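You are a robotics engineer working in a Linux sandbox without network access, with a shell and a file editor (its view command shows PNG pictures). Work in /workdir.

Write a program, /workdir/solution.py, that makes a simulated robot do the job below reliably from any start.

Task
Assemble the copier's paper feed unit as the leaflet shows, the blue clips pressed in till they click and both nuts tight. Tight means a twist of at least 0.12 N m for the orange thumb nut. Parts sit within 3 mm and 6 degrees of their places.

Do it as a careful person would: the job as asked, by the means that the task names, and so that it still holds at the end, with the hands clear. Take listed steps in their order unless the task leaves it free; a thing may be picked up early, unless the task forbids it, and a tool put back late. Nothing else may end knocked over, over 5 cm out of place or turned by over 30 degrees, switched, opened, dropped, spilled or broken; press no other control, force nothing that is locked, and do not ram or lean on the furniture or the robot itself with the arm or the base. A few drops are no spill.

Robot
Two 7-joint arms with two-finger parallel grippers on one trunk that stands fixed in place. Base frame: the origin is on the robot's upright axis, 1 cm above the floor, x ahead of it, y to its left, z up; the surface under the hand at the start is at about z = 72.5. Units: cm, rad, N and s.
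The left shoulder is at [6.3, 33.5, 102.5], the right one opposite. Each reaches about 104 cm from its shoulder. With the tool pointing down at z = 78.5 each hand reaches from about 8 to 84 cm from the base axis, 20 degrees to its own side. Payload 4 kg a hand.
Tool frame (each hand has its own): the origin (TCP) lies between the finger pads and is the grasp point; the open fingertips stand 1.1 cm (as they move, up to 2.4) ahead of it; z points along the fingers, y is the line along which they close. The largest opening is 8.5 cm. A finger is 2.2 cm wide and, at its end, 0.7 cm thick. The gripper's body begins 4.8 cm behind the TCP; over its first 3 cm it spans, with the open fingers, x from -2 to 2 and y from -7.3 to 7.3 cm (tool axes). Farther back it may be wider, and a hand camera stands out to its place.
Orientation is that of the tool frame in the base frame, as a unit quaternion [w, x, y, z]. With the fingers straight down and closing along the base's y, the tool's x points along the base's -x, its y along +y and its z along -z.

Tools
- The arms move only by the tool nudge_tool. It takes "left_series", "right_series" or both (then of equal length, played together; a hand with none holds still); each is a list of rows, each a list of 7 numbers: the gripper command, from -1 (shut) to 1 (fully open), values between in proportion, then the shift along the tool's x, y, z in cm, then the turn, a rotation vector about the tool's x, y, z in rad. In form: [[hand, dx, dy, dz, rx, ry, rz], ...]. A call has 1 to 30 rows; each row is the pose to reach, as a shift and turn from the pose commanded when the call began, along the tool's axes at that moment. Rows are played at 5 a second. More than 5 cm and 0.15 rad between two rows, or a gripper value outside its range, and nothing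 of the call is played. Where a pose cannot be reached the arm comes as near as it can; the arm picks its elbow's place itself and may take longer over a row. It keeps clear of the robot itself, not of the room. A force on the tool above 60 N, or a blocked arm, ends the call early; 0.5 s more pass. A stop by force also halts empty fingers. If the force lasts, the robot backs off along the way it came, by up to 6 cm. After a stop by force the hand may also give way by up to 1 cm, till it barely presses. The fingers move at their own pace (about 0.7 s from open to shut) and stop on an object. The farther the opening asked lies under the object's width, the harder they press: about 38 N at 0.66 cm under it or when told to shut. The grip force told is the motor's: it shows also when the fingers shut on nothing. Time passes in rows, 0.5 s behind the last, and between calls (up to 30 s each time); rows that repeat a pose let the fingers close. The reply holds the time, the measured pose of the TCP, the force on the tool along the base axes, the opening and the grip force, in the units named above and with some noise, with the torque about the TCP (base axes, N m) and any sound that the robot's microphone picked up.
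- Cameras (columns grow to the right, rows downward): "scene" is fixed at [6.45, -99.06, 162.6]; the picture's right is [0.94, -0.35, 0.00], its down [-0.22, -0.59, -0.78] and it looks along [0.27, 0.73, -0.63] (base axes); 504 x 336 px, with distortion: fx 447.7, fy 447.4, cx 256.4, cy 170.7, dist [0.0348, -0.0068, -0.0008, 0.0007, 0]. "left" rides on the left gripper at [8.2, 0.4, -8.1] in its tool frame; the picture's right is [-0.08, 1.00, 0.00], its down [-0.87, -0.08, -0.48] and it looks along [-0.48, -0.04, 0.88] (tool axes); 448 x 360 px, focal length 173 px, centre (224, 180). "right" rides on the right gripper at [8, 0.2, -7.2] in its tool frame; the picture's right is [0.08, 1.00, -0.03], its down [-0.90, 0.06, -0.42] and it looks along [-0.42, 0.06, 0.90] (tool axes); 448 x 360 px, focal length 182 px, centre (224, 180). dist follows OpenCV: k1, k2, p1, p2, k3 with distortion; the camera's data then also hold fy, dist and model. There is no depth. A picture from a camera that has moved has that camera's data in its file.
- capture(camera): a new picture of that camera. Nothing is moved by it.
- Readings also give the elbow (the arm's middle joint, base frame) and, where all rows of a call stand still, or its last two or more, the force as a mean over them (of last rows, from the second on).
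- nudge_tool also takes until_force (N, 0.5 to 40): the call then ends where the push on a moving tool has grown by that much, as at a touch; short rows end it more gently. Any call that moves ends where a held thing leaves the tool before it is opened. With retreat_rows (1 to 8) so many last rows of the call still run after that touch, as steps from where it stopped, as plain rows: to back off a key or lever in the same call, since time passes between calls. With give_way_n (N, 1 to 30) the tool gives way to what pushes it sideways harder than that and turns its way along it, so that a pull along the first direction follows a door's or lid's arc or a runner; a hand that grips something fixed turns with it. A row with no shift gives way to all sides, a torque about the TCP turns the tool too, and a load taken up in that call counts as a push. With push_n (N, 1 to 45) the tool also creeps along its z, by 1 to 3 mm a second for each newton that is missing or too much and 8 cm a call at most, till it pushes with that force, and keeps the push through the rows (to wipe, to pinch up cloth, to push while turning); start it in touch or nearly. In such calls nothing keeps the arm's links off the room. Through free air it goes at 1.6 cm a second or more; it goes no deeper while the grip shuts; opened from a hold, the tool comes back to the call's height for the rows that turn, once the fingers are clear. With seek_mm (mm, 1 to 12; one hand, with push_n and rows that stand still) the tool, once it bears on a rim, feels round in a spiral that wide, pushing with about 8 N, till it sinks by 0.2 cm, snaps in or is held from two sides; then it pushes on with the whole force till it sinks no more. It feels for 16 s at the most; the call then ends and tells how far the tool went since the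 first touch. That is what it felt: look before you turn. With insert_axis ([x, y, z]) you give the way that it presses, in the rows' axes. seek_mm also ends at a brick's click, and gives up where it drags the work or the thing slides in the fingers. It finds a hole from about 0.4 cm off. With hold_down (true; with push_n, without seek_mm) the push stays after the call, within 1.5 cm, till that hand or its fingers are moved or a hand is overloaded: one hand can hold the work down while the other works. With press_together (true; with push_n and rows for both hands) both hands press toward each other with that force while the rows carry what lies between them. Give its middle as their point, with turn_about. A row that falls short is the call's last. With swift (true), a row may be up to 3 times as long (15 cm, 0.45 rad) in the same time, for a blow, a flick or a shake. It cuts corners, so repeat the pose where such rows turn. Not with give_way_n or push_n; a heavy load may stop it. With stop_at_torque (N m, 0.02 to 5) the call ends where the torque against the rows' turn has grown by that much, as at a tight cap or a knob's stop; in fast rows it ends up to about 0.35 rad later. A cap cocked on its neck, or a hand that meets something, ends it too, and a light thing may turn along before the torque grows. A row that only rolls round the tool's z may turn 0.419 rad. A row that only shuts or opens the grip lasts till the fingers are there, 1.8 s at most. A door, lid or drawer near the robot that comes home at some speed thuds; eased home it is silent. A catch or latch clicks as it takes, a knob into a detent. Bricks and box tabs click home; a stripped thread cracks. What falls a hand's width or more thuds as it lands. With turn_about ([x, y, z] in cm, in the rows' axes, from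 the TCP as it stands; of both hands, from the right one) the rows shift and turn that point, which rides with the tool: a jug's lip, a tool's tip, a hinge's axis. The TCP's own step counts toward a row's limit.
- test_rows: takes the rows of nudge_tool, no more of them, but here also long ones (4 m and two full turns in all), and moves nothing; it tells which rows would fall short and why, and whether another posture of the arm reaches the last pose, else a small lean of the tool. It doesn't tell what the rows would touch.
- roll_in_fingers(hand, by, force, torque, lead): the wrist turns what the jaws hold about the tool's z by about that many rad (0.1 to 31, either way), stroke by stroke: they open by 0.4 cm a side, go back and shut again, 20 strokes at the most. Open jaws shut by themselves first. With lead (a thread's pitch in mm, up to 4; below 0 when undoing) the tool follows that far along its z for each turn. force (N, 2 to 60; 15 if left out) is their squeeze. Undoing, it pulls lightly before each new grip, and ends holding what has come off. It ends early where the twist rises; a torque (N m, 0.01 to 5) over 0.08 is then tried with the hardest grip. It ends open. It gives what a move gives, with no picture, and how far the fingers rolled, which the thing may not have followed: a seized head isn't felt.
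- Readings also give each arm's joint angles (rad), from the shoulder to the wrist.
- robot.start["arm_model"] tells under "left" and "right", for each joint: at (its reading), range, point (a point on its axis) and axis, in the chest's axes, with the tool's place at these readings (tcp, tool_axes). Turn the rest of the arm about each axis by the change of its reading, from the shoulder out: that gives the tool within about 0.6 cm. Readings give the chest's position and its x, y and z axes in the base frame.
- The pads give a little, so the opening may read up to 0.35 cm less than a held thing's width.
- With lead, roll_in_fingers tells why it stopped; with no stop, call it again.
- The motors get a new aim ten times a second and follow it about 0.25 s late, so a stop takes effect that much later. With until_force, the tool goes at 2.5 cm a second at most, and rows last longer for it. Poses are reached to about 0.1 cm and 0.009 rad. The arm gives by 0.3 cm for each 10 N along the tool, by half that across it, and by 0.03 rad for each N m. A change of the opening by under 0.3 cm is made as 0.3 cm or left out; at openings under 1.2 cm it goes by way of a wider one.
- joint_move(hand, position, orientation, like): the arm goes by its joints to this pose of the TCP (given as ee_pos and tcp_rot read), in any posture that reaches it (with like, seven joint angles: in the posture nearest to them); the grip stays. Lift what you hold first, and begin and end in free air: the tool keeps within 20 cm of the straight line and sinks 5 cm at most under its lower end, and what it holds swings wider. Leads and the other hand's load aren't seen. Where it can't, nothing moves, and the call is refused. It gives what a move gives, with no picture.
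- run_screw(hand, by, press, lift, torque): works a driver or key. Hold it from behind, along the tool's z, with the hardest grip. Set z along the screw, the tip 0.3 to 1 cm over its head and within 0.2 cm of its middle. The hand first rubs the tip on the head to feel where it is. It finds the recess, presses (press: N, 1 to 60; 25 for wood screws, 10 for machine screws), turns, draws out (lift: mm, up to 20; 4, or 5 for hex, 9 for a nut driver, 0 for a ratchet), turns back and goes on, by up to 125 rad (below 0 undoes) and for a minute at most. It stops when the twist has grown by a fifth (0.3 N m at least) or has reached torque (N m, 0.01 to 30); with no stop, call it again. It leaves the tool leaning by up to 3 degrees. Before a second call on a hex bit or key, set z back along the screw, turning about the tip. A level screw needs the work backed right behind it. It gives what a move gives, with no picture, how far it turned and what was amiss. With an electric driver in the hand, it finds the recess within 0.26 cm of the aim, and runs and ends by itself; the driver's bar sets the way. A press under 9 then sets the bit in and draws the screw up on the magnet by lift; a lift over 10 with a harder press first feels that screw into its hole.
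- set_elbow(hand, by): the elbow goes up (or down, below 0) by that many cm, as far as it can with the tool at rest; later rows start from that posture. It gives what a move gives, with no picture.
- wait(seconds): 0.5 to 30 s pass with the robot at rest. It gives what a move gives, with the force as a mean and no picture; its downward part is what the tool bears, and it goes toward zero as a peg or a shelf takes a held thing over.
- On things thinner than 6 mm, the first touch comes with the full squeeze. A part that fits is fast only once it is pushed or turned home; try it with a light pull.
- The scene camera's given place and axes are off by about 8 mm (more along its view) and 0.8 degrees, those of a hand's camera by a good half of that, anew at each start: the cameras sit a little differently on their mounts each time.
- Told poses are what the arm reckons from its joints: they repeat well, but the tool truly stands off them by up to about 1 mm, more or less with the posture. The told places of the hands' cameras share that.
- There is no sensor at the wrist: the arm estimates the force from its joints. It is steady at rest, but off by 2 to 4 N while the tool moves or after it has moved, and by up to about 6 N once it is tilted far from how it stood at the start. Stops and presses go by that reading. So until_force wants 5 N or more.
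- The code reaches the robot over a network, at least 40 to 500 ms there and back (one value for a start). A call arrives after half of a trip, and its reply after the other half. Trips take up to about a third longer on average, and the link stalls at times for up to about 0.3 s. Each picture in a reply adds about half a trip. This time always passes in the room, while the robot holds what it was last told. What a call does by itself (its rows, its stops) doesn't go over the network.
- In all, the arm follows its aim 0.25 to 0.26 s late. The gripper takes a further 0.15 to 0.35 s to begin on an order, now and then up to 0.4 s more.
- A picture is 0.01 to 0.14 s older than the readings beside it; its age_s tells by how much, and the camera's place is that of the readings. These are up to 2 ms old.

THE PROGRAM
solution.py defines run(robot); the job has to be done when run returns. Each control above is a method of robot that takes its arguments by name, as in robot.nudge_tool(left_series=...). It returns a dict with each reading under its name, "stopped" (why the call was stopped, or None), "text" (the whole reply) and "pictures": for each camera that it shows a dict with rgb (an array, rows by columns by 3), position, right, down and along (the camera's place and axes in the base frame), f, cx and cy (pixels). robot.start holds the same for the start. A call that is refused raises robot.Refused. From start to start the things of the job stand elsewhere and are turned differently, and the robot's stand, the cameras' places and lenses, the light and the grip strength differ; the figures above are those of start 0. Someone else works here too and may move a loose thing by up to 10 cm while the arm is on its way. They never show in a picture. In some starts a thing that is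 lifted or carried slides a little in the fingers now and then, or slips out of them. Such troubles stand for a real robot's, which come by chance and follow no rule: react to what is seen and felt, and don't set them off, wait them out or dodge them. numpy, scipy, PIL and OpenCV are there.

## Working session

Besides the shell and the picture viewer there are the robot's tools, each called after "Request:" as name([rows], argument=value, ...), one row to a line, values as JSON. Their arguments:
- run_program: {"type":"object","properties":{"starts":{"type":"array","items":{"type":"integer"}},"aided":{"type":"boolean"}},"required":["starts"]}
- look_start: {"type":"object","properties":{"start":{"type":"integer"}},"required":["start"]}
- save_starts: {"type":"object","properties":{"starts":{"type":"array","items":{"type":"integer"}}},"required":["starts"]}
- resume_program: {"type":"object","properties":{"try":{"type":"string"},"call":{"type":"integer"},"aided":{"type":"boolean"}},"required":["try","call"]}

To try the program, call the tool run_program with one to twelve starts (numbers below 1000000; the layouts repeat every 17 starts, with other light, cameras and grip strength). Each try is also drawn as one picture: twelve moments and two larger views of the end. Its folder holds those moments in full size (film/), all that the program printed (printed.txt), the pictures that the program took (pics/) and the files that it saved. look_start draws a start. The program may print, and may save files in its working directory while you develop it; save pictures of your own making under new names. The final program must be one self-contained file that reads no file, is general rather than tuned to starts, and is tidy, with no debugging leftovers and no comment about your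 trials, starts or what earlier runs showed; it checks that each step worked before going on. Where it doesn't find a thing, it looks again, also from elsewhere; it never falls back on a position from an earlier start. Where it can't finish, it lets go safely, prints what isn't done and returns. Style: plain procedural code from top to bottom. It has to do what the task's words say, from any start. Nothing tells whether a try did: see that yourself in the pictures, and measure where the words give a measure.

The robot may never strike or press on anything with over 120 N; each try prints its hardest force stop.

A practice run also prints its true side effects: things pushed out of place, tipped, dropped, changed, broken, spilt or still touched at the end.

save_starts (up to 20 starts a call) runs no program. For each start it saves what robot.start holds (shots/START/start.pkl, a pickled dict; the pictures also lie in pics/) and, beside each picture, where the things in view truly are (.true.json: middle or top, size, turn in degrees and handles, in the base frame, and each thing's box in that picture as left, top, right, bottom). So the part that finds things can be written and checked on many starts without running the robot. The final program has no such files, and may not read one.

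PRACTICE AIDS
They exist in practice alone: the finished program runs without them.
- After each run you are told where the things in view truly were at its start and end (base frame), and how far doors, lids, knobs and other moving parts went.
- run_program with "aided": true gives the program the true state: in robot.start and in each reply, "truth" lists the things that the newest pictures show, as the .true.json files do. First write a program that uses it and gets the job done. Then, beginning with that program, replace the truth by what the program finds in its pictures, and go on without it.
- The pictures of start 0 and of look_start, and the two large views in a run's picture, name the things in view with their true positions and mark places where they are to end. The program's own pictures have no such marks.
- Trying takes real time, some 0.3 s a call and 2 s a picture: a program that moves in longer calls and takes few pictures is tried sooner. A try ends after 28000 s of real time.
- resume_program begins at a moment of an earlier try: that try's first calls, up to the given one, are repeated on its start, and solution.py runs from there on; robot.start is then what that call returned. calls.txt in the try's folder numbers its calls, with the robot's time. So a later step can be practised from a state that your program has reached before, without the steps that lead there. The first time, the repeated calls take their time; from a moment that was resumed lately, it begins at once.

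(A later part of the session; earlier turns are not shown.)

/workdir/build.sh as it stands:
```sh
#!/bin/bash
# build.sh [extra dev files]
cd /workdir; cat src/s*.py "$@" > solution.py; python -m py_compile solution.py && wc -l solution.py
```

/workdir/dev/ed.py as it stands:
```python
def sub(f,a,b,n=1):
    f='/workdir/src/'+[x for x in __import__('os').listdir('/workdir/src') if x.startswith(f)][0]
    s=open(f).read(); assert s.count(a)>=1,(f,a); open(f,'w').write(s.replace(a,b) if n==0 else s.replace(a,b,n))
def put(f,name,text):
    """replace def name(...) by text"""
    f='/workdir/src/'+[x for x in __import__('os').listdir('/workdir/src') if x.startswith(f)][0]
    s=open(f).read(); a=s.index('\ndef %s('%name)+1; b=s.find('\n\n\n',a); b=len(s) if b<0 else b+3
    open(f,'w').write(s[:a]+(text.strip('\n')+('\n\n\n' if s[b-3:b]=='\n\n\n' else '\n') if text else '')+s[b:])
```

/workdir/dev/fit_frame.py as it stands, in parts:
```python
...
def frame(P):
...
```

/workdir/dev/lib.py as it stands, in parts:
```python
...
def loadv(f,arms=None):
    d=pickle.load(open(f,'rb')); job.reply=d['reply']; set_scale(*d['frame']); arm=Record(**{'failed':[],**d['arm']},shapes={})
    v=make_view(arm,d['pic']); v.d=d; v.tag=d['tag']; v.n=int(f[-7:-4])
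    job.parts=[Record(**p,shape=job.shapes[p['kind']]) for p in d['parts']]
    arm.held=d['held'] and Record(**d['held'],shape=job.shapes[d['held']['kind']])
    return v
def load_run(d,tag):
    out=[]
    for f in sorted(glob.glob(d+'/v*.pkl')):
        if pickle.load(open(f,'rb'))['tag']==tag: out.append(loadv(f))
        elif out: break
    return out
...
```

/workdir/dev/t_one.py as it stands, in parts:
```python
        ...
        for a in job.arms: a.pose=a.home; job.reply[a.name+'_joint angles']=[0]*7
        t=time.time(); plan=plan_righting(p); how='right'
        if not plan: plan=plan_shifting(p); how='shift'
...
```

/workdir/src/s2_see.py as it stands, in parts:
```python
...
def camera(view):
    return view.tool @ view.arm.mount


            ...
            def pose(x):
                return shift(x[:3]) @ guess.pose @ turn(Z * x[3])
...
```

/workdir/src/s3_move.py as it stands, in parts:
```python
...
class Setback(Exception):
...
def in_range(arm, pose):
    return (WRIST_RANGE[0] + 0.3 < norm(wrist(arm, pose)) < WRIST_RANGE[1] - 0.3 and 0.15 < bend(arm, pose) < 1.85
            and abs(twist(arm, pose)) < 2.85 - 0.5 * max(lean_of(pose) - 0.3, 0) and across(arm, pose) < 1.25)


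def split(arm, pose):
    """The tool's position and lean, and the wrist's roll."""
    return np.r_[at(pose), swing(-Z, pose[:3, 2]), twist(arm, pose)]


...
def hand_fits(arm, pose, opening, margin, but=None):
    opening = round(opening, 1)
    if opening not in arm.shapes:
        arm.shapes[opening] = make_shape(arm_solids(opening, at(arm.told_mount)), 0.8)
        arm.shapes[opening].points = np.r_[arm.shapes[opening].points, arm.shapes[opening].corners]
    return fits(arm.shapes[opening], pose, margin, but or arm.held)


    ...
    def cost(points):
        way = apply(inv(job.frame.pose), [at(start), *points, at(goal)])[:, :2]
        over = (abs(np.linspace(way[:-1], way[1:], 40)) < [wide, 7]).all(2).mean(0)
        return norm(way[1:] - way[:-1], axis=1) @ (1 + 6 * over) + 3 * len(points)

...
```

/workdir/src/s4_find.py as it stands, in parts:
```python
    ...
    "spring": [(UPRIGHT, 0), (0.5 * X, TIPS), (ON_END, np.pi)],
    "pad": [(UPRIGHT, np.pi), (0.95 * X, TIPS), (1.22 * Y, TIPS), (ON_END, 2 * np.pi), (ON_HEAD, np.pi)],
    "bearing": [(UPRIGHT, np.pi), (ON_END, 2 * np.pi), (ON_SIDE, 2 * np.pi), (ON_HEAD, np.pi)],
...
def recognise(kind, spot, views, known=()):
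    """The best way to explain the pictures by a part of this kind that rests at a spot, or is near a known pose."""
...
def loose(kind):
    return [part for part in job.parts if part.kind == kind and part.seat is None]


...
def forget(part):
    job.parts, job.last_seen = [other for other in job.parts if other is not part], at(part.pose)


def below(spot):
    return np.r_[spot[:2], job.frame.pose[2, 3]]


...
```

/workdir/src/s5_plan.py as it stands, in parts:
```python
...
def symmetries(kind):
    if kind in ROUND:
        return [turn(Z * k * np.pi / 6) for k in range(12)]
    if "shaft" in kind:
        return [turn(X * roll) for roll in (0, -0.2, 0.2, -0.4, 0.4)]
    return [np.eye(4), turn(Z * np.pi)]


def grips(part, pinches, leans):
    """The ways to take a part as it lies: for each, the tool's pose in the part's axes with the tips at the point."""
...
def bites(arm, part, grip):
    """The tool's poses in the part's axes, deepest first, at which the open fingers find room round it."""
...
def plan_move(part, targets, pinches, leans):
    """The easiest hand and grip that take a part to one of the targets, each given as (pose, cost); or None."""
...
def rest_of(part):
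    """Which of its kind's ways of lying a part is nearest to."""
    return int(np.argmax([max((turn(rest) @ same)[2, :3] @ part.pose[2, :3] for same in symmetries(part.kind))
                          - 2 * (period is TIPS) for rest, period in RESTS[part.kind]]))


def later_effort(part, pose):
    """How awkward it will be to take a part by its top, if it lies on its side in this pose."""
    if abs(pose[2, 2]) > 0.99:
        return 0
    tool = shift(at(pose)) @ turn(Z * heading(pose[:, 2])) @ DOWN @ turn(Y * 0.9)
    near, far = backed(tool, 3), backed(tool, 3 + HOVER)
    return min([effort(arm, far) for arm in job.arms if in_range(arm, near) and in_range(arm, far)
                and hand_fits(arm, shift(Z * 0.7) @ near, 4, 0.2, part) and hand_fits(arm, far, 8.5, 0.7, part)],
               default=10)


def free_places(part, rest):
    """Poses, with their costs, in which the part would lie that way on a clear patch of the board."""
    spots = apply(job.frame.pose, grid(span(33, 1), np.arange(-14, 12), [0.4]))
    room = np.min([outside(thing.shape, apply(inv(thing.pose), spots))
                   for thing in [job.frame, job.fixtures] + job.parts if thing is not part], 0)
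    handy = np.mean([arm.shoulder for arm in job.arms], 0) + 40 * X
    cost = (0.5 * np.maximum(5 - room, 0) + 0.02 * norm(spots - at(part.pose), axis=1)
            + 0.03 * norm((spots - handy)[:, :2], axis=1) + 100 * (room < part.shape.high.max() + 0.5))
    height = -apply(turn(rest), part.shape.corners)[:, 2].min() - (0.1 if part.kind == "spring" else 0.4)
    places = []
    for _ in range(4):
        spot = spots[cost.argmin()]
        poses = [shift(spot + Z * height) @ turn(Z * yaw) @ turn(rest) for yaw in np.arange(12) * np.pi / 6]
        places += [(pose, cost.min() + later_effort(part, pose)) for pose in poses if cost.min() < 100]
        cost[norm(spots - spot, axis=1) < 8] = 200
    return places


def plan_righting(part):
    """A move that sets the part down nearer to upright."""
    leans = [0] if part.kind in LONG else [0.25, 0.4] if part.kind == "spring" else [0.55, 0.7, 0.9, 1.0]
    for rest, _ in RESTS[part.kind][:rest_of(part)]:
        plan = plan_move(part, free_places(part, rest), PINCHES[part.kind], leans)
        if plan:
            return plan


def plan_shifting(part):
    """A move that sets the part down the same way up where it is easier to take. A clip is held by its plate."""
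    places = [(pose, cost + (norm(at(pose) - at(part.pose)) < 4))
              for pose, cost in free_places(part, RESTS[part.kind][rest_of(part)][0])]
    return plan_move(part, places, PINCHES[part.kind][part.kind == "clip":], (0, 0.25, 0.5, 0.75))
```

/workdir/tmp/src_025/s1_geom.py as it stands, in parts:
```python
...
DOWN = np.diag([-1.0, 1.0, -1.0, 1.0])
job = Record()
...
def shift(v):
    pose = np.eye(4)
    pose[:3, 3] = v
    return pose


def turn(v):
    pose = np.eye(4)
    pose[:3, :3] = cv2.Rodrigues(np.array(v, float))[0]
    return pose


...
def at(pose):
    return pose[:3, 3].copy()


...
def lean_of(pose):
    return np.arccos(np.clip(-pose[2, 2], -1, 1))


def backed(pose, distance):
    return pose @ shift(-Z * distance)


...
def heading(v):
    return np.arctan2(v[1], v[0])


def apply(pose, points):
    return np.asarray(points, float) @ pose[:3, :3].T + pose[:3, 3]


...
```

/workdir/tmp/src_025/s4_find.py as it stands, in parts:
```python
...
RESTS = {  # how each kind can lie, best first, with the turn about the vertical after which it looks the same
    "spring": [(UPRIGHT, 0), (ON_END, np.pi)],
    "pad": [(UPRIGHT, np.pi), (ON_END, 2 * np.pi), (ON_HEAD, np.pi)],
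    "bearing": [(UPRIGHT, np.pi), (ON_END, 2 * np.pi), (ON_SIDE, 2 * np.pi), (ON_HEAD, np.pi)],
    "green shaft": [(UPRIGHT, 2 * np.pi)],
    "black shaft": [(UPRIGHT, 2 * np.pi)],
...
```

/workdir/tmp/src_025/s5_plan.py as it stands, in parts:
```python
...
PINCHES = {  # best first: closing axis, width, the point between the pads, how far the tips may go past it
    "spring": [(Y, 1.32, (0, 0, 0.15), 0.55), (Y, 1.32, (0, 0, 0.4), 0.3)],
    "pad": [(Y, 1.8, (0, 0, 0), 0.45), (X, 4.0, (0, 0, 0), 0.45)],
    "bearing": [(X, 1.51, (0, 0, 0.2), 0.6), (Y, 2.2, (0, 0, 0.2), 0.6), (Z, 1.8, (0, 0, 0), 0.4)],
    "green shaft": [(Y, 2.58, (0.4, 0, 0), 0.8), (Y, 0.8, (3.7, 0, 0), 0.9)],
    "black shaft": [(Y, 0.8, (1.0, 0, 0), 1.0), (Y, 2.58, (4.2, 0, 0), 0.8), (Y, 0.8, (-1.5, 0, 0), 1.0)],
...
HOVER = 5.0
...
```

```bash
cd /workdir/dev && cat > t_three.py <<'E'
from lib import *
import lib; lib.make_room=lambda a:0; lib.log=lambda *a:0
class R:
    Refused=KeyError
    def test_rows(s,**k): return dict(text='')
kind=sys.argv[1]
for a in sys.argv[2:]:
    d,ns=a.split(':'); r,s=d.split('_'); d='/workdir/runs/%03d_start%s'%(int(r),s)
    S=load_run(d,'survey'); arms=[S[-1].arm,S[0].arm]; del S
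    for n in ns.split(','):
        V=[loadv(d+'/v%03d.pkl'%(int(n)-k)) for k in (1,0)]
        mid=np.mean([apply(camera(v),[0,-3,15]) for v in V],0)
        p=min(loose(kind),key=lambda p:norm(at(p.pose)-mid)); forget(p)
        p=recognise(kind,below(at(p.pose)),V,[p.pose]); job.parts.append(p)
        job.robot=R(); job.setbacks=int(os.environ.get("SB",0)); job.arms=arms
        for a in job.arms: a.pose=a.home; job.reply[a.name+'_joint angles']=[0]*7
        print(apply(inv(job.frame.pose),at(p.pose)).round(2))
        targets=free_places(p,RESTS[kind][2][0])
        for arm,grip in product(job.arms,grips(p,PINCHES[kind][:2],[0.9,1.0])):
            start=p.pose@grip.pose
            if in_range(arm,start) and in_range(arm,backed(start,HOVER)):
                ends=[q@s for q,_ in targets for s in symmetries(kind)]
                e1=[e for e in ends if lean_of(e@grip.pose)<1.1]; e2=[e for e in e1 if in_range(arm,e@grip.pose)]
                B=list(bites(arm,p,grip))
                print(arm.name,grip.cost,'lean %.2f camera up %.2f'%(lean_of(start),start[2,0]),len(e1),len(e2),len(B))
                for b in B[:2]:
                  for e in e2[:1]:
                    hand_fits(arm,e@b[0],2.3,.1,p)
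                    P=arm.shapes[2.3].points; z=apply(inv(job.frame.pose)@e@b[0],P)[:,2]; k=z.argsort()[:3]
                    print('   end lean %.2f'%lean_of(e@b[0]),'cam up %.2f'%(e@b[0])[2,0],z[k],P[k].tolist(), at(inv(b[0])))
E
python t_three.py pad 25_118:70,74
```

```text
[-10.89  -9.84   0.3 ]
left 0.0 lean 0.90 camera up 0.78 48 18 0
left 0.0 lean 1.00 camera up 0.84 48 23 0
left 0.0 lean 1.00 camera up -0.84 48 17 0
left 0.0 lean 0.90 camera up -0.78 48 14 0
left 0.3 lean 0.90 camera up 0.78 48 18 12
   end lean 1.02 cam up -0.85 [-2.617 -2.617 -2.617] [[10.735448787307272, 1.9024251654490052, -7.6060630236218545], [10.735448787307272, 0.702425165449005, -7.6060630236218545], [10.735448787307272, 1.5024251654490053, -7.6060630236218545]] [-0.792  0.     2.493]
   end lean 1.02 cam up -0.85 [-2.58 -2.58 -2.58] [[10.735448787307272, 1.9024251654490052, -7.6060630236218545], [10.735448787307272, 0.702425165449005, -7.6060630236218545], [10.735448787307272, 1.5024251654490053, -7.6060630236218545]] [-0.792  0.     2.563]
left 0.3 lean 1.00 camera up 0.84 48 22 10
   end lean 0.92 cam up -0.80 [-1.128 -1.128 -1.128] [[10.735448787307272, 1.9024251654490052, -7.6060630236218545], [10.735448787307272, -0.8975748345509951, -7.6060630236218545], [10.735448787307272, -0.0975748345509948, -7.6060630236218545]] [-0.806  0.     2.521]
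   end lean 0.92 cam up -0.80 [-1.085 -1.085 -1.085] [[10.735448787307272, 1.9024251654490052, -7.6060630236218545], [10.735448787307272, -0.8975748345509951, -7.6060630236218545], [10.735448787307272, -0.0975748345509948, -7.6060630236218545]] [-0.806  0.     2.591]
left 0.3 lean 1.00 camera up -0.84 48 16 0
left 0.3 lean 0.90 camera up -0.78 48 14 0
[ 0.99 11.09  0.29]
right 0.0 lean 0.90 camera up 0.78 48 17 0
right 0.0 lean 1.00 camera up 0.84 48 17 0
right 0.0 lean 1.00 camera up -0.84 48 16 0
right 0.0 lean 0.90 camera up -0.78 48 16 0
right 0.3 lean 0.90 camera up 0.78 48 17 12
   end lean 1.02 cam up -0.85 [-2.446 -2.446 -2.446] [[10.33, 1.0900000000000003, -7.269999999999993], [10.33, -0.10999999999999988, -7.269999999999993], [10.33, -0.9099999999999997, -7.269999999999993]] [-0.792  0.     2.493]
   end lean 1.02 cam up -0.85 [-2.41 -2.41 -2.41] [[10.33, 1.0900000000000003, -7.269999999999993], [10.33, -0.10999999999999988, -7.269999999999993], [10.33, -0.9099999999999997, -7.269999999999993]] [-0.792  0.     2.563]
right 0.3 lean 1.00 camera up 0.84 48 17 8
   end lean 0.92 cam up -0.80 [-1.008 -1.008 -1.008] [[10.33, 1.0900000000000003, -7.269999999999993], [10.33, -1.71, -7.269999999999993], [10.33, -0.9099999999999997, -7.269999999999993]] [-0.806  0.     2.521]
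   end lean 0.92 cam up -0.80 [-0.966 -0.966 -0.966] [[10.33, 1.0900000000000003, -7.269999999999993], [10.33, -1.71, -7.269999999999993], [10.33, -0.9099999999999997, -7.269999999999993]] [-0.806  0.     2.591]
right 0.3 lean 1.00 camera up -0.84 48 16 0
right 0.3 lean 0.90 camera up -0.78 48 16 0
left 0.0 lean 1.00 camera up -0.84 48 13 0
left 0.0 lean 0.90 camera up -0.78 48 11 0
left 0.0 lean 0.90 camera up 0.78 48 12 0
left 0.0 lean 1.00 camera up 0.84 48 16 0
left 0.3 lean 1.00 camera up -0.84 48 13 0
left 0.3 lean 0.90 camera up -0.78 48 11 0
left 0.3 lean 0.90 camera up 0.78 48 12 12
   end lean 1.02 cam up -0.85 [-2.617 -2.617 -2.617] [[10.735448787307272, 1.9024251654490052, -7.6060630236218545], [10.735448787307272, 1.5024251654490053, -7.6060630236218545], [10.735448787307272, 0.702425165449005, -7.6060630236218545]] [-0.792  0.     2.493]
   end lean 1.02 cam up -0.85 [-2.58 -2.58 -2.58] [[10.735448787307272, 1.9024251654490052, -7.6060630236218545], [10.735448787307272, 1.5024251654490053, -7.6060630236218545], [10.735448787307272, 0.702425165449005, -7.6060630236218545]] [-0.792  0.     2.563]
left 0.3 lean 1.00 camera up 0.84 48 16 0
```

```bash
cd /workdir/dev && python - <<'E'
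s=open('t_three.py').read()
a=s.index("        targets=free_places")
s=s[:a]+'''        for rest,_ in RESTS[kind][:rest_of(p)]:
          targets=free_places(p,rest); print('rest',rest,len(targets))
          for arm,grip in product(job.arms,grips(p,PINCHES[kind],[0.55,0.7,0.8,0.9,1.0,1.12])):
            start=p.pose@grip.pose
            if in_range(arm,start) and in_range(arm,backed(start,HOVER)):
                ends=[q@s for q,_ in targets for s in symmetries(kind)]
                e1=[e for e in ends if lean_of(e@grip.pose)<1.15]; e2=[e for e in e1 if in_range(arm,e@grip.pose)]
                if not e2: continue
                B=list(bites(arm,p,grip))
                print('  ',arm.name,grip.cost,'lean %.2f camera up %.2f'%(lean_of(start),start[2,0]),len(e1),len(e2),len(B),'end lean %.2f'%lean_of(e2[0]@grip.pose),[(sum(hand_fits(arm,e@b[0],grip.width+.6,.1,p) for e in e2),at(inv(b[0])).round(2).tolist()) for b in B[:2]])
'''
open('t_three.py','w').write(s)
E
python t_three.py pad 25_118:70; grep -n -E "plan|SETBACK|grip|INJECT|inspect" ../runs/025_start118/log.txt | cut -c1-190 | head -40;  grep -n -E "plan|SETBACK|grip|INJECT|inspect" ../runs/025_start106/log.txt | cut -c1-190 | head -40
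```

```text
[-10.89  -9.84   0.3 ]
rest [0. 0. 0.] 48
rest [0.95 0.   0.  ] 48
rest [0.   1.22 0.  ] 48
   left 0.0 lean 0.80 camera up 0.72 48 18 3 end lean 1.12 [(0, [-0.6, 0.0, 2.63]), (0, [-0.6, 0.0, 2.7])]
   left 0.0 lean 0.90 camera up 0.78 48 18 0 end lean 1.02 []
   left 0.0 lean 1.00 camera up 0.84 48 23 0 end lean 0.92 []
   left 0.0 lean 1.12 camera up -0.90 48 17 0 end lean 0.80 []
   left 0.0 lean 1.00 camera up -0.84 48 17 0 end lean 0.92 []
   left 0.0 lean 0.90 camera up -0.78 48 14 0 end lean 1.02 []
   left 0.0 lean 0.80 camera up -0.72 48 11 0 end lean 1.12 []
   left 0.3 lean 0.80 camera up 0.72 48 18 16 end lean 1.12 [(0, [-0.78, 0.0, 2.52]), (0, [-0.78, 0.0, 2.59])]
   left 0.3 lean 0.90 camera up 0.78 48 18 12 end lean 1.02 [(0, [-0.79, 0.0, 2.49]), (0, [-0.79, 0.0, 2.56])]
   left 0.3 lean 1.00 camera up 0.84 48 22 10 end lean 0.92 [(0, [-0.81, 0.0, 2.52]), (0, [-0.81, 0.0, 2.59])]
   left 0.3 lean 1.12 camera up -0.90 48 17 0 end lean 0.80 []
   left 0.3 lean 1.00 camera up -0.84 48 16 0 end lean 0.92 []
   left 0.3 lean 0.90 camera up -0.78 48 14 0 end lean 1.02 []
   left 0.3 lean 0.80 camera up -0.72 48 11 0 end lean 1.12 []
rest [1.571 0.    0.   ] 48
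   right 0.8999999999999999 lean 0.55 camera up 0.52 48 13 11 end lean 1.02 [(0, [-0.6, 0.0, 2.22]), (0, [-0.3, 0.0, 2.43])]
   right 0.8999999999999999 lean 0.70 camera up 0.64 48 14 0 end lean 0.87 []
   right 0.8999999999999999 lean 0.70 camera up -0.64 48 14 0 end lean 0.87 []
   right 0.8999999999999999 lean 0.55 camera up -0.52 48 13 11 end lean 1.02 [(0, [0.6, -0.0, 2.22]), (0, [0.3, 0.0, 2.43])]
   left 0.8999999999999999 lean 0.55 camera up 0.52 48 18 11 end lean 1.02 [(0, [-0.6, 0.0, 2.22]), (0, [-0.3, 0.0, 2.43])]
   left 0.8999999999999999 lean 0.70 camera up 0.64 48 23 0 end lean 0.87 []
   left 0.8999999999999999 lean 0.90 camera up -0.78 48 18 0 end lean 0.67 []
   left 0.8999999999999999 lean 0.80 camera up -0.72 48 16 0 end lean 0.77 []
   left 0.8999999999999999 lean 0.70 camera up -0.64 48 17 0 end lean 0.87 []
   left 0.8999999999999999 lean 0.55 camera up -0.52 48 14 11 end lean 1.02 [(0, [0.6, -0.0, 2.22]), (0, [0.3, 0.0, 2.43])]
10:132 c111 inspect spring 37 ([-6.81, -11.92, 0.6], 0, 0, 5.3, 0.67, 'T[0.1, 0.0, 0.1] t0')
11:132 c112 plan fit left [-0.     0.     2.057] [-0.     0.     0.     1.277] [-0.    -0.     0.     0.877]
12:141 c116 grip 1.27 1.3 47.5
13:143 c117 INJECT spring 0 8
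14:146 c118 SETBACK the spring slipped
17:173 c140 inspect spring 43 ([-6.8, -11.9, 0.6], 0, 0, 4.9, 0.59, 'T[0.0, 0.1, 0.1] t0')
19:173 c141 plan fit left [ 0.    -0.     2.057] [ 0.     0.    -0.     1.263] [ 0.     0.    -0.     0.877]
20:185 c145 grip 1.27 1.3 39.0
28:205 c162 inspect pad 48 ([3.9, -10.69, 1.17], 0, 0, 13.6, 0.64, 'T[0.1, -0.0, 0.0] t0')
29:205 c163 plan fit right [ 0. -0.  2.] [ 0.    -0.     0.     0.685] [ 0.    -0.     0.     0.764]
31:216 c168 grip 1.77 1.77 40.5
32:217 c169 INJECT pad 0 4
33:221 c170 SETBACK the pad slipped
36:242 c190 inspect pad 55 ([3.58, -8.01, 0.3], 2, 180, 7.0, 0.89, 'T[0.1, 0.1, 0.1] t180')
37:242 c191 plan move pad right 3.92 [-0.     0.     2.047] [ 0.   -0.    0.   -0.84] [54.974 -3.694 75.418 -0.     0.     0.    -0.547]
39:251 c196 grip 3.84 3.92 0.1
40:252 c197 SETBACK the fingers missed the pad
43:280 c217 inspect pad 62 ([-4.29, -8.97, 0.3], 2, 180, 8.1, 0.88, 'T[0.1, 0.1, 0.1] t180')
44:280 c218 plan move pad left 3.92 [ 0.    -0.     2.047] [-0.     0.     0.    -0.721] [34.979  9.914 75.418 -0.     0.     0.    -0.678]
46:290 c223 grip 3.91 3.92 16.5
47:291 c224 SETBACK the pad is stuck
52:307 c239 inspect pad 66 ([-4.33, -8.86, 0.3], 2, 180, 7.8, 0.78, 'T[0.1, 0.0, 0.1] t180')
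53:307 c240 plan move pad left 3.92 [0.    0.    2.047] [ 0.    -0.     0.    -0.708] [34.979  9.914 75.418  0.     0.    -0.    -0.678]
55:315 c245 grip 3.91 3.92 2.9
59:328 c258 inspect pad 70 ([-10.89, -9.84, 0.3], 2, 180, 8.4, 0.89, 'T[0.2, 0.0, 0.1] t180')
60:328 c259 plan move pad left 1.77 [0.   0.   2.28] [-0.    -0.     0.     0.894] [54.974 -3.694 75.651 -0.    -0.     0.     0.925]
62:339 c264 grip 1.77 1.77 50.6
66:360 c278 inspect pad 74 ([0.99, 11.09, 0.29], 2, 180, 6.8, 0.8, 'T[0.0, -0.0, 0.1] t180')
67:360 c279 plan move pad right 1.77 [-0.    0.    2.28] [ 0.   -0.    0.    1.03] [ 54.348 -11.669  75.651   0.     -0.      0.      1.146]
69:371 c284 grip 1.77 1.77 50.0
73:384 c297 inspect pad 78 ([8.84, 10.99, 0.29], 2, 180, 6.5, 0.74, 'T[0.1, -0.1, 0.1] t180')
74:384 c297 SETBACK the pad is not where it was
85:535 c399 inspect pad 110 ([-1.61, -4.79, 1.95], 1, 104, 4.5, 0.43, 'T[15.0, -11.7, -1.5] t180')
86:535 c399 SETBACK the pad is not where it was
89:562 c419 inspect pad 116 ([8.83, 10.98, 0.29], 2, 180, 6.8, 0.82, 'T[0.1, -0.1, 0.1] t180')
90:562 c420 plan move pad right 1.77 [-0.    0.    2.28] [-0.    -0.     0.     1.134] [ 45.276 -25.     75.651   0.      0.     -0.      1.357]
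92:573 c425 grip 1.77 1.77 43.8
96:588 c438 inspect pad 120 ([22.91, 3.03, 0.29], 2, 180, 7.4, 0.77, 'T[-0.0, -0.1, 0.1] t180')
97:588 c439 plan move pad right 1.77 [0.   0.   2.28] [-0.    -0.     0.     1.349] [54.661 -7.682 75.651 -0.    -0.     0.     1.082]
99:598 c444 grip 1.77 1.77 50.9
10:121 c110 inspect spring 37 ([-1.66, -6.83, 0.58], 0, 0, 5.1, 0.77, 'T[-0.1, -0.0, 0.0] t0')
11:121 c111 plan fit right [-0.    -0.     2.614] [ 0.     0.    -0.    -1.795] [ 0.    -0.     0.     1.028]
12:130 c115 grip 1.24 1.24 40.6
20:150 c132 inspect pad 42 ([3.69, -10.37, 0.87], 0, 0, 14.8, 0.69, 'T[0.0, -0.0, 0.2] t0')
21:150 c133 plan fit right [-0.     0.     2.019] [-0.    -0.     0.     1.011] [-0.    -0.     0.     1.028]
23:159 c138 grip 1.68 1.7 39.1
24:161 c139 INJECT pad 0 4
25:164 c140 SETBACK the pad slipped
28:190 c160 inspect pad 49 ([3.35, -7.31, 0.28], 2, 180, 7.6, 0.87, 'T[-0.1, -0.0, 0.0] t180')
29:190 c161 plan move pad right 3.77 [-0.    -0.     2.083] [ 0.     0.    -0.    -0.566] [ 40.764 -13.521  76.949  -0.      0.      0.     -0.523]
31:199 c166 grip 3.76 3.77 16.4
32:201 c167 SETBACK the pad is stuck
36:214 c181 inspect pad 53 ([3.33, -7.3, 0.28], 2, 180, 7.5, 0.87, 'T[-0.1, -0.0, 0.0] t180')
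37:214 c182 plan move pad right 3.77 [0.    0.    2.083] [ 0.     0.    -0.    -0.557] [ 40.764 -13.521  76.949  -0.      0.      0.     -0.523]
39:222 c187 grip 3.76 3.77 17.3
40:224 c188 SETBACK the pad is stuck
44:238 c202 inspect pad 57 ([3.37, -7.38, 0.28], 2, 180, 7.5, 0.86, 'T[-0.0, 0.0, 0.0] t180')
45:238 c203 plan move pad right 3.77 [-0.    -0.     2.083] [-0.    -0.     0.    -0.547] [ 40.764 -13.521  76.949  -0.      0.      0.     -0.523]
47:248 c208 grip 3.76 3.77 13.9
48:249 c209 SETBACK the pad is stuck
57:330 c274 inspect pad 78 ([3.34, -7.41, 0.28], 2, 180, 7.2, 0.84, 'T[-0.0, -0.0, 0.0] t180')
58:335 c276 plan move pad left 3.77 [-0.     0.     2.083] [ 0.     0.    -0.    -0.898] [36.142  6.167 76.949 -0.     0.     0.    -0.741]
60:345 c281 grip 3.76 3.77 16.7
61:348 c282 SETBACK the pad slipped
70:423 c345 inspect pad 99 ([3.32, -7.34, 0.28], 2, 180, 7.4, 0.87, 'T[-0.1, -0.0, 0.0] t180')
71:423 c346 plan move pad right 3.77 [-0.     0.     2.083] [-0.   -0.    0.   -0.53] [ 40.764 -13.521  76.949  -0.      0.      0.     -0.523]
73:430 c351 grip 3.76 3.77 16.1
74:432 c352 SETBACK the pad slipped
83:511 c416 inspect pad 120 ([3.41, -7.36, 0.28], 2, 180, 7.5, 0.88, 'T[-0.1, -0.0, 0.0] t180')
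84:516 c418 plan move pad left 3.77 [ 0.    -0.     2.083] [-0.    -0.     0.    -0.918] [36.142  6.167 76.949 -0.     0.     0.    -0.741]
86:527 c423 grip 3.44 3.77 30.6
90:540 c436 inspect pad 124 ([-10.01, -13.89, 0.45], 2, 167, 8.4, 0.9, 'T[-0.1, 0.0, -0.1] t180')
91:540 c437 plan move pad left 3.77 [-0.3   -0.     2.223] [-0.003 -0.     0.    -0.738] [36.216 16.03  77.099  0.199 -0.115  0.    -1.74 ]
93:548 c442 grip 3.64 3.77 2.1
98:562 c456 inspect pad 128 ([-19.95, -12.9, 0.28], 2, 180, 6.4, 0.89, 'T[-0.0, 0.0, 0.0] t180')
99:562 c456 SETBACK the pad is not where it was
110:670 c550 SETBACK no pad is to be seen
121:845 c650 inspect pad 190 ([1.39, -4.61, 1.17], 1, 96, 4.4, 0.29, 'T[-10.0, 20.6, -0.9] t180')
122:845 c650 SETBACK the pad is not where it was
131:928 c714 inspect pad 210 ([-19.97, -12.89, 0.28], 2, 180, 7.1, 0.91, 'T[-0.0, 0.0, 0.0] t180')
```

```bash
cd /workdir/dev && cat > e_.py <<'E'
from ed import *
sub('s4','(1.22 * Y, TIPS)','(1.33 * Y, TIPS)')
sub('s5','''def free_places(part, rest):
    """Poses, with their costs, in which the part would lie that way on a clear patch of the board."""''','''def free_places(part, rest, period):
    """Poses, with their costs, in which the part would lie that way on a clear patch of the board."""''')
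sub('s5','''        places += [(pose, cost.min() + later_effort(part, pose)) for pose in poses if cost.min() < 100]''','''        if cost.min() < 100:
            places += [(pose, cost.min() + (0 if period is TIPS else later_effort(part, pose))) for pose in poses]''')
sub('s5','''    for rest, _ in RESTS[part.kind][:rest_of(part)]:
        plan = plan_move(part, free_places(part, rest), PINCHES[part.kind], leans)''','''    for rest in RESTS[part.kind][:rest_of(part)]:
        plan = plan_move(part, free_places(part, *rest), PINCHES[part.kind], leans)''')
sub('s5','free_places(part, RESTS[part.kind][rest_of(part)][0])','free_places(part, *RESTS[part.kind][rest_of(part)])')
E
python e_.py; python t_one.py pad 25_118:55,62,70,74,78,120 25_106:49,124,128
```

```text
55 4 7.0 [ 3.6 -8.   0.3] shift ('right', np.float64(3.92), array([-0.  ,  0.  ,  2.05]), 'lean 0.00 0.00', 'tilt 3.14') 1s
62 4 8.1 [-4.3 -9.   0.3] shift ('left', np.float64(3.92), array([ 0.  , -0.  ,  2.05]), 'lean 0.00 0.00', 'tilt 3.14') 1s
70 4 8.4 [-10.9  -9.8   0.3] right ('left', np.float64(1.77), array([-0.81,  0.  ,  2.52]), 'lean 1.00 0.81', 'tilt 1.33') 1s
74 4 6.8 [ 1.  11.1  0.3] right ('right', np.float64(1.77), array([-0.81,  0.  ,  2.52]), 'lean 1.00 0.81', 'tilt 1.33') 0s
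78 4 6.5 [ 8.8 11.   0.3] right ('left', np.float64(1.77), array([-0.81, -0.  ,  2.52]), 'lean 1.00 0.81', 'tilt 1.33') 1s
120 4 7.4 [22.9  3.   0.3] shift ('right', np.float64(1.77), array([0.  , 0.  , 2.28]), 'lean 0.00 0.00', 'tilt 3.14') 1s
49 4 7.6 [ 3.4 -7.3  0.3] shift ('right', np.float64(3.77), array([-0.  , -0.  ,  2.08]), 'lean 0.00 0.00', 'tilt 3.14') 2s
124 4 8.4 [-10.  -13.9   0.5] shift ('left', np.float64(1.7), array([0. , 0. , 2.6]), 'lean 0.23 0.00', 'tilt 3.14') 1s
128 4 6.4 [-19.9 -12.9   0.3] shift ('left', np.float64(1.7), array([-0. , -0. ,  2.3]), 'lean 0.00 0.00', 'tilt 3.14') 2s
```

```bash
cd /workdir/dev && cat > e_.py <<'E'
from ed import *
sub('s5','''    """How awkward it will be to take a part by its top, if it lies on its side in this pose."""
    if abs(pose[2, 2]) > 0.99:
        return 0
    tool = shift(at(pose)) @ turn(Z * heading(pose[:, 2])) @ DOWN @ turn(Y * 0.9)
''','''    """How awkward it will be to take a part aslant, which it needs unless it is upright in this pose."""
    if pose[2, 2] > 0.99:
        return 0
    side, lean = (pose[:, 2], 0.9) if pose[2, 2] > -0.99 else (pose[:, 0], 1.0)
    tool = shift(at(pose)) @ turn(Z * heading(side)) @ DOWN @ turn(Y * lean)
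''')
s=open('t_one.py').read()
a=s.index("        t=time.time(); plan=")
body=s[a:]
s=s[:a]+"        for step in range(3):\n"+"".join("  "+l+"\n" for l in body.splitlines())+"          if not plan or plan.target[2,2]>.2: break\n          p.pose=plan.target\n"
open('t_one.py','w').write(s)
E
python e_.py; python t_one.py pad 25_118:55,62,120 25_106:49,124,128
```

```text
55 4 7.0 [ 3.6 -8.   0.3] shift ('right', np.float64(3.92), array([-0.  ,  0.  ,  2.05]), 'lean 0.00 0.00', 'tilt 3.14') 1s
55 4 7.0 [ 1.  11.   0.3] right ('right', np.float64(1.77), array([-0.81,  0.  ,  2.8 ]), 'lean 1.00 0.81', 'tilt 1.33') 0s
62 4 8.1 [-4.3 -9.   0.3] shift ('left', np.float64(3.92), array([ 0.  , -0.  ,  2.05]), 'lean 0.00 0.00', 'tilt 3.14') 1s
62 4 8.1 [ 1.  11.   0.3] right ('right', np.float64(1.77), array([-0.81,  0.  ,  2.8 ]), 'lean 1.00 0.81', 'tilt 1.33') 0s
120 4 7.4 [22.9  3.   0.3] shift ('right', np.float64(1.77), array([0.  , 0.  , 2.28]), 'lean 0.00 0.00', 'tilt 3.14') 1s
120 4 7.4 [ 5.  11.   0.3] right ('left', np.float64(1.77), array([-0.81,  0.  ,  2.52]), 'lean 1.00 0.81', 'tilt 1.33') 1s
49 4 7.6 [ 3.4 -7.3  0.3] shift ('right', np.float64(3.77), array([-0.  , -0.  ,  2.08]), 'lean 0.00 0.00', 'tilt 3.14') 2s
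49 4 7.6 [ 10.  -11.    0.3] right ('right', np.float64(1.7), array([-0.8 ,  0.  ,  2.53]), 'lean 1.00 0.81', 'tilt 1.33') 0s
124 4 8.4 [-10.  -13.9   0.5] shift ('left', np.float64(1.7), array([0. , 0. , 2.6]), 'lean 0.23 0.00', 'tilt 3.14') 1s
124 4 8.4 [-20.  -13.    0.3] right ('left', np.float64(1.7), array([-0.8 ,  0.  ,  2.53]), 'lean 1.00 0.81', 'tilt 1.33') 0s
128 4 6.4 [-19.9 -12.9   0.3] shift ('left', np.float64(1.7), array([-0. , -0. ,  2.3]), 'lean 0.00 0.00', 'tilt 3.14') 2s
128 4 6.4 [-11.  -14.    0.3] right ('left', np.float64(1.7), array([-0.78,  0.  ,  2.51]), 'lean 0.90 0.91', 'tilt 1.33') 0s
```

```bash
cd /workdir && cp -r src tmp/src_026 && cd dev && cat t_stock.py t_plan.py | head -70; ls -d ../runs/017* ../runs/016* ; (for d in 9 10 11; do python t_stock.py ../runs/017_start$d; done) 2>&1 | cut -c1-200 | tail -40
```

```text
from lib import *
import lib
def lg(*a): S[a[1]]=a[2]
lib.log=lg
for d in sys.argv[1:]:
    V=load_run(d,'survey'); T=truths(V); job.parts=[]; t=time.time(); S={}
    take_stock(V)
    bad=[]
    for p in job.parts:
        mid=apply(p.pose,(p.shape.low+p.shape.high)/2)
        ts=[t_ for k,t_ in T.items() if k[0]==p.kind]
        e=min([norm(t_['centre']-mid) for t_ in ts],default=99)
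        if e>0.4 or p.score<1.4*CUES[p.kind][3]: bad.append('%s e%.1f s%.1f'%(p.kind,e,p.score))
    print(d[9:].replace('start',''),len(job.parts),'%.0fs'%(time.time()-t),*bad,end=' | ',flush=True)
from lib import *
class R:
    Refused=KeyError
    def test_rows(s,**k): return dict(text='')
import lib; lib.make_room=lambda a:0; lib.log=lambda *a:0
for d in sys.argv[1:]:
    V=load_run(d,'survey'); T=truths(V); job.parts=[]; t=time.time()
    c=d+'/stock.pkl'
    if os.path.exists(c): job.parts=[Record(**p,shape=job.shapes[p['kind']]) for p in pickle.load(open(c,'rb'))]
    else: take_stock(V); pickle.dump([{k:v for k,v in vars(p).items() if k!='shape'} for p in job.parts],open(c,'wb'))
    job.robot=R(); job.setbacks=0; job.arms=[V[-1].arm,V[0].arm]
    for a in job.arms: a.pose=a.home; job.reply[a.name+'_joint angles']=[0]*7
    out=[]; t=time.time()
    for p in sorted(job.parts,key=lambda p:list(SEATS).index(p.kind)):
        s=[]
        for k in range(6):
            plan=rest_of(p)==0 and plan_move(p,[(s_,0) for s_ in open_seats(p.kind)],PINCHES[p.kind][:1],[0,-.2,.2])
            if plan: p.pose=plan.target; p.seat=min(SEATS[p.kind], key=lambda seat: norm(at(seat_pose(seat) - plan.target))); break
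            r=rest_of(p); plan=plan_righting(p) or plan_shifting(p)
            if not plan: s.append('STUCK%d@%s'%(r,apply(inv(job.frame.pose),at(p.pose)).round())); break
            p0=p.pose; p.pose=plan.target; s.append('%d>%d%s(%.1f,%.1f)'%(r,rest_of(p),plan.arm.name[0],bend(plan.arm,p0@plan.grip),bend(plan.arm,p.pose@plan.grip)))
        if s: out.append(p.kind+':'+' '.join(s))
    print(d[8:],len(job.parts),'%.0fs'%(time.time()-t),' | '.join(out),flush=True)
../runs/016_start1
../runs/016_start8
../runs/017_start10
../runs/017_start11
../runs/017_start12
../runs/017_start14
../runs/017_start16
../runs/017_start9
17_9 15 42s bearing e0.1 s3.9 | 17_10 15 42s | 17_11 15 43s | 
```

```bash
cd /workdir/dev && (python t_plan.py ../runs/017_start9 ../runs/017_start10 ../runs/017_start12 > /tmp/p1.txt 2>&1 &) ; python t_plan.py ../runs/017_start14 ../runs/017_start16 ../runs/016_start1 2>&1 | cut -c1-400; sleep 5; cut -c1-400 /tmp/p1.txt; cd ..; ./build.sh dev/dbg.py dev/x8.py
```

```text
017_start14 15 7s clip:1>0l(0.6,0.6) | clip:1>1r(0.5,0.5) 1>0r(0.6,0.6) | clip:1>1l(0.4,0.5) 1>0l(0.2,0.6) | clip:1>1r(1.0,0.5) 1>0r(0.6,0.6)
017_start16 15 7s clip:1>1r(0.9,0.8) 1>0r(0.5,0.5) | clip:1>1l(0.8,0.8) 1>0l(0.5,0.5) | clip:1>1l(0.3,0.4) 1>0l(0.6,0.5) | clip:1>1r(0.3,0.4) 1>0r(0.3,0.6)
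016_start1 15 5s clip:1>0r(1.1,0.4) | clip:1>0l(0.4,0.5) | clip:1>0r(1.1,0.6) | clip:1>1r(0.4,0.6) 1>0r(1.2,0.3)
017_start9 15 6s clip:1>1r(0.5,0.3) 1>0r(0.5,0.7) | clip:1>1r(0.2,0.2) 1>0r(0.4,0.6) | clip:1>1l(0.4,0.5) 1>0l(0.6,0.5) | clip:1>0l(0.5,0.7)
017_start10 15 7s clip:1>1l(0.7,0.6) 1>0l(0.5,0.7) | clip:1>1l(0.6,0.5) 1>0l(0.5,0.8) | clip:1>1r(0.4,0.6) 1>0r(0.4,0.9) | clip:1>1r(1.1,0.6) 1>0l(0.4,0.9)
017_start12 15 6s clip:1>0r(0.5,0.9) | clip:1>1r(0.3,0.4) 1>0r(1.3,0.4) | clip:1>1l(0.4,0.6) 1>0l(0.2,0.8) | clip:1>0l(1.5,0.4)
1767 solution.py
```

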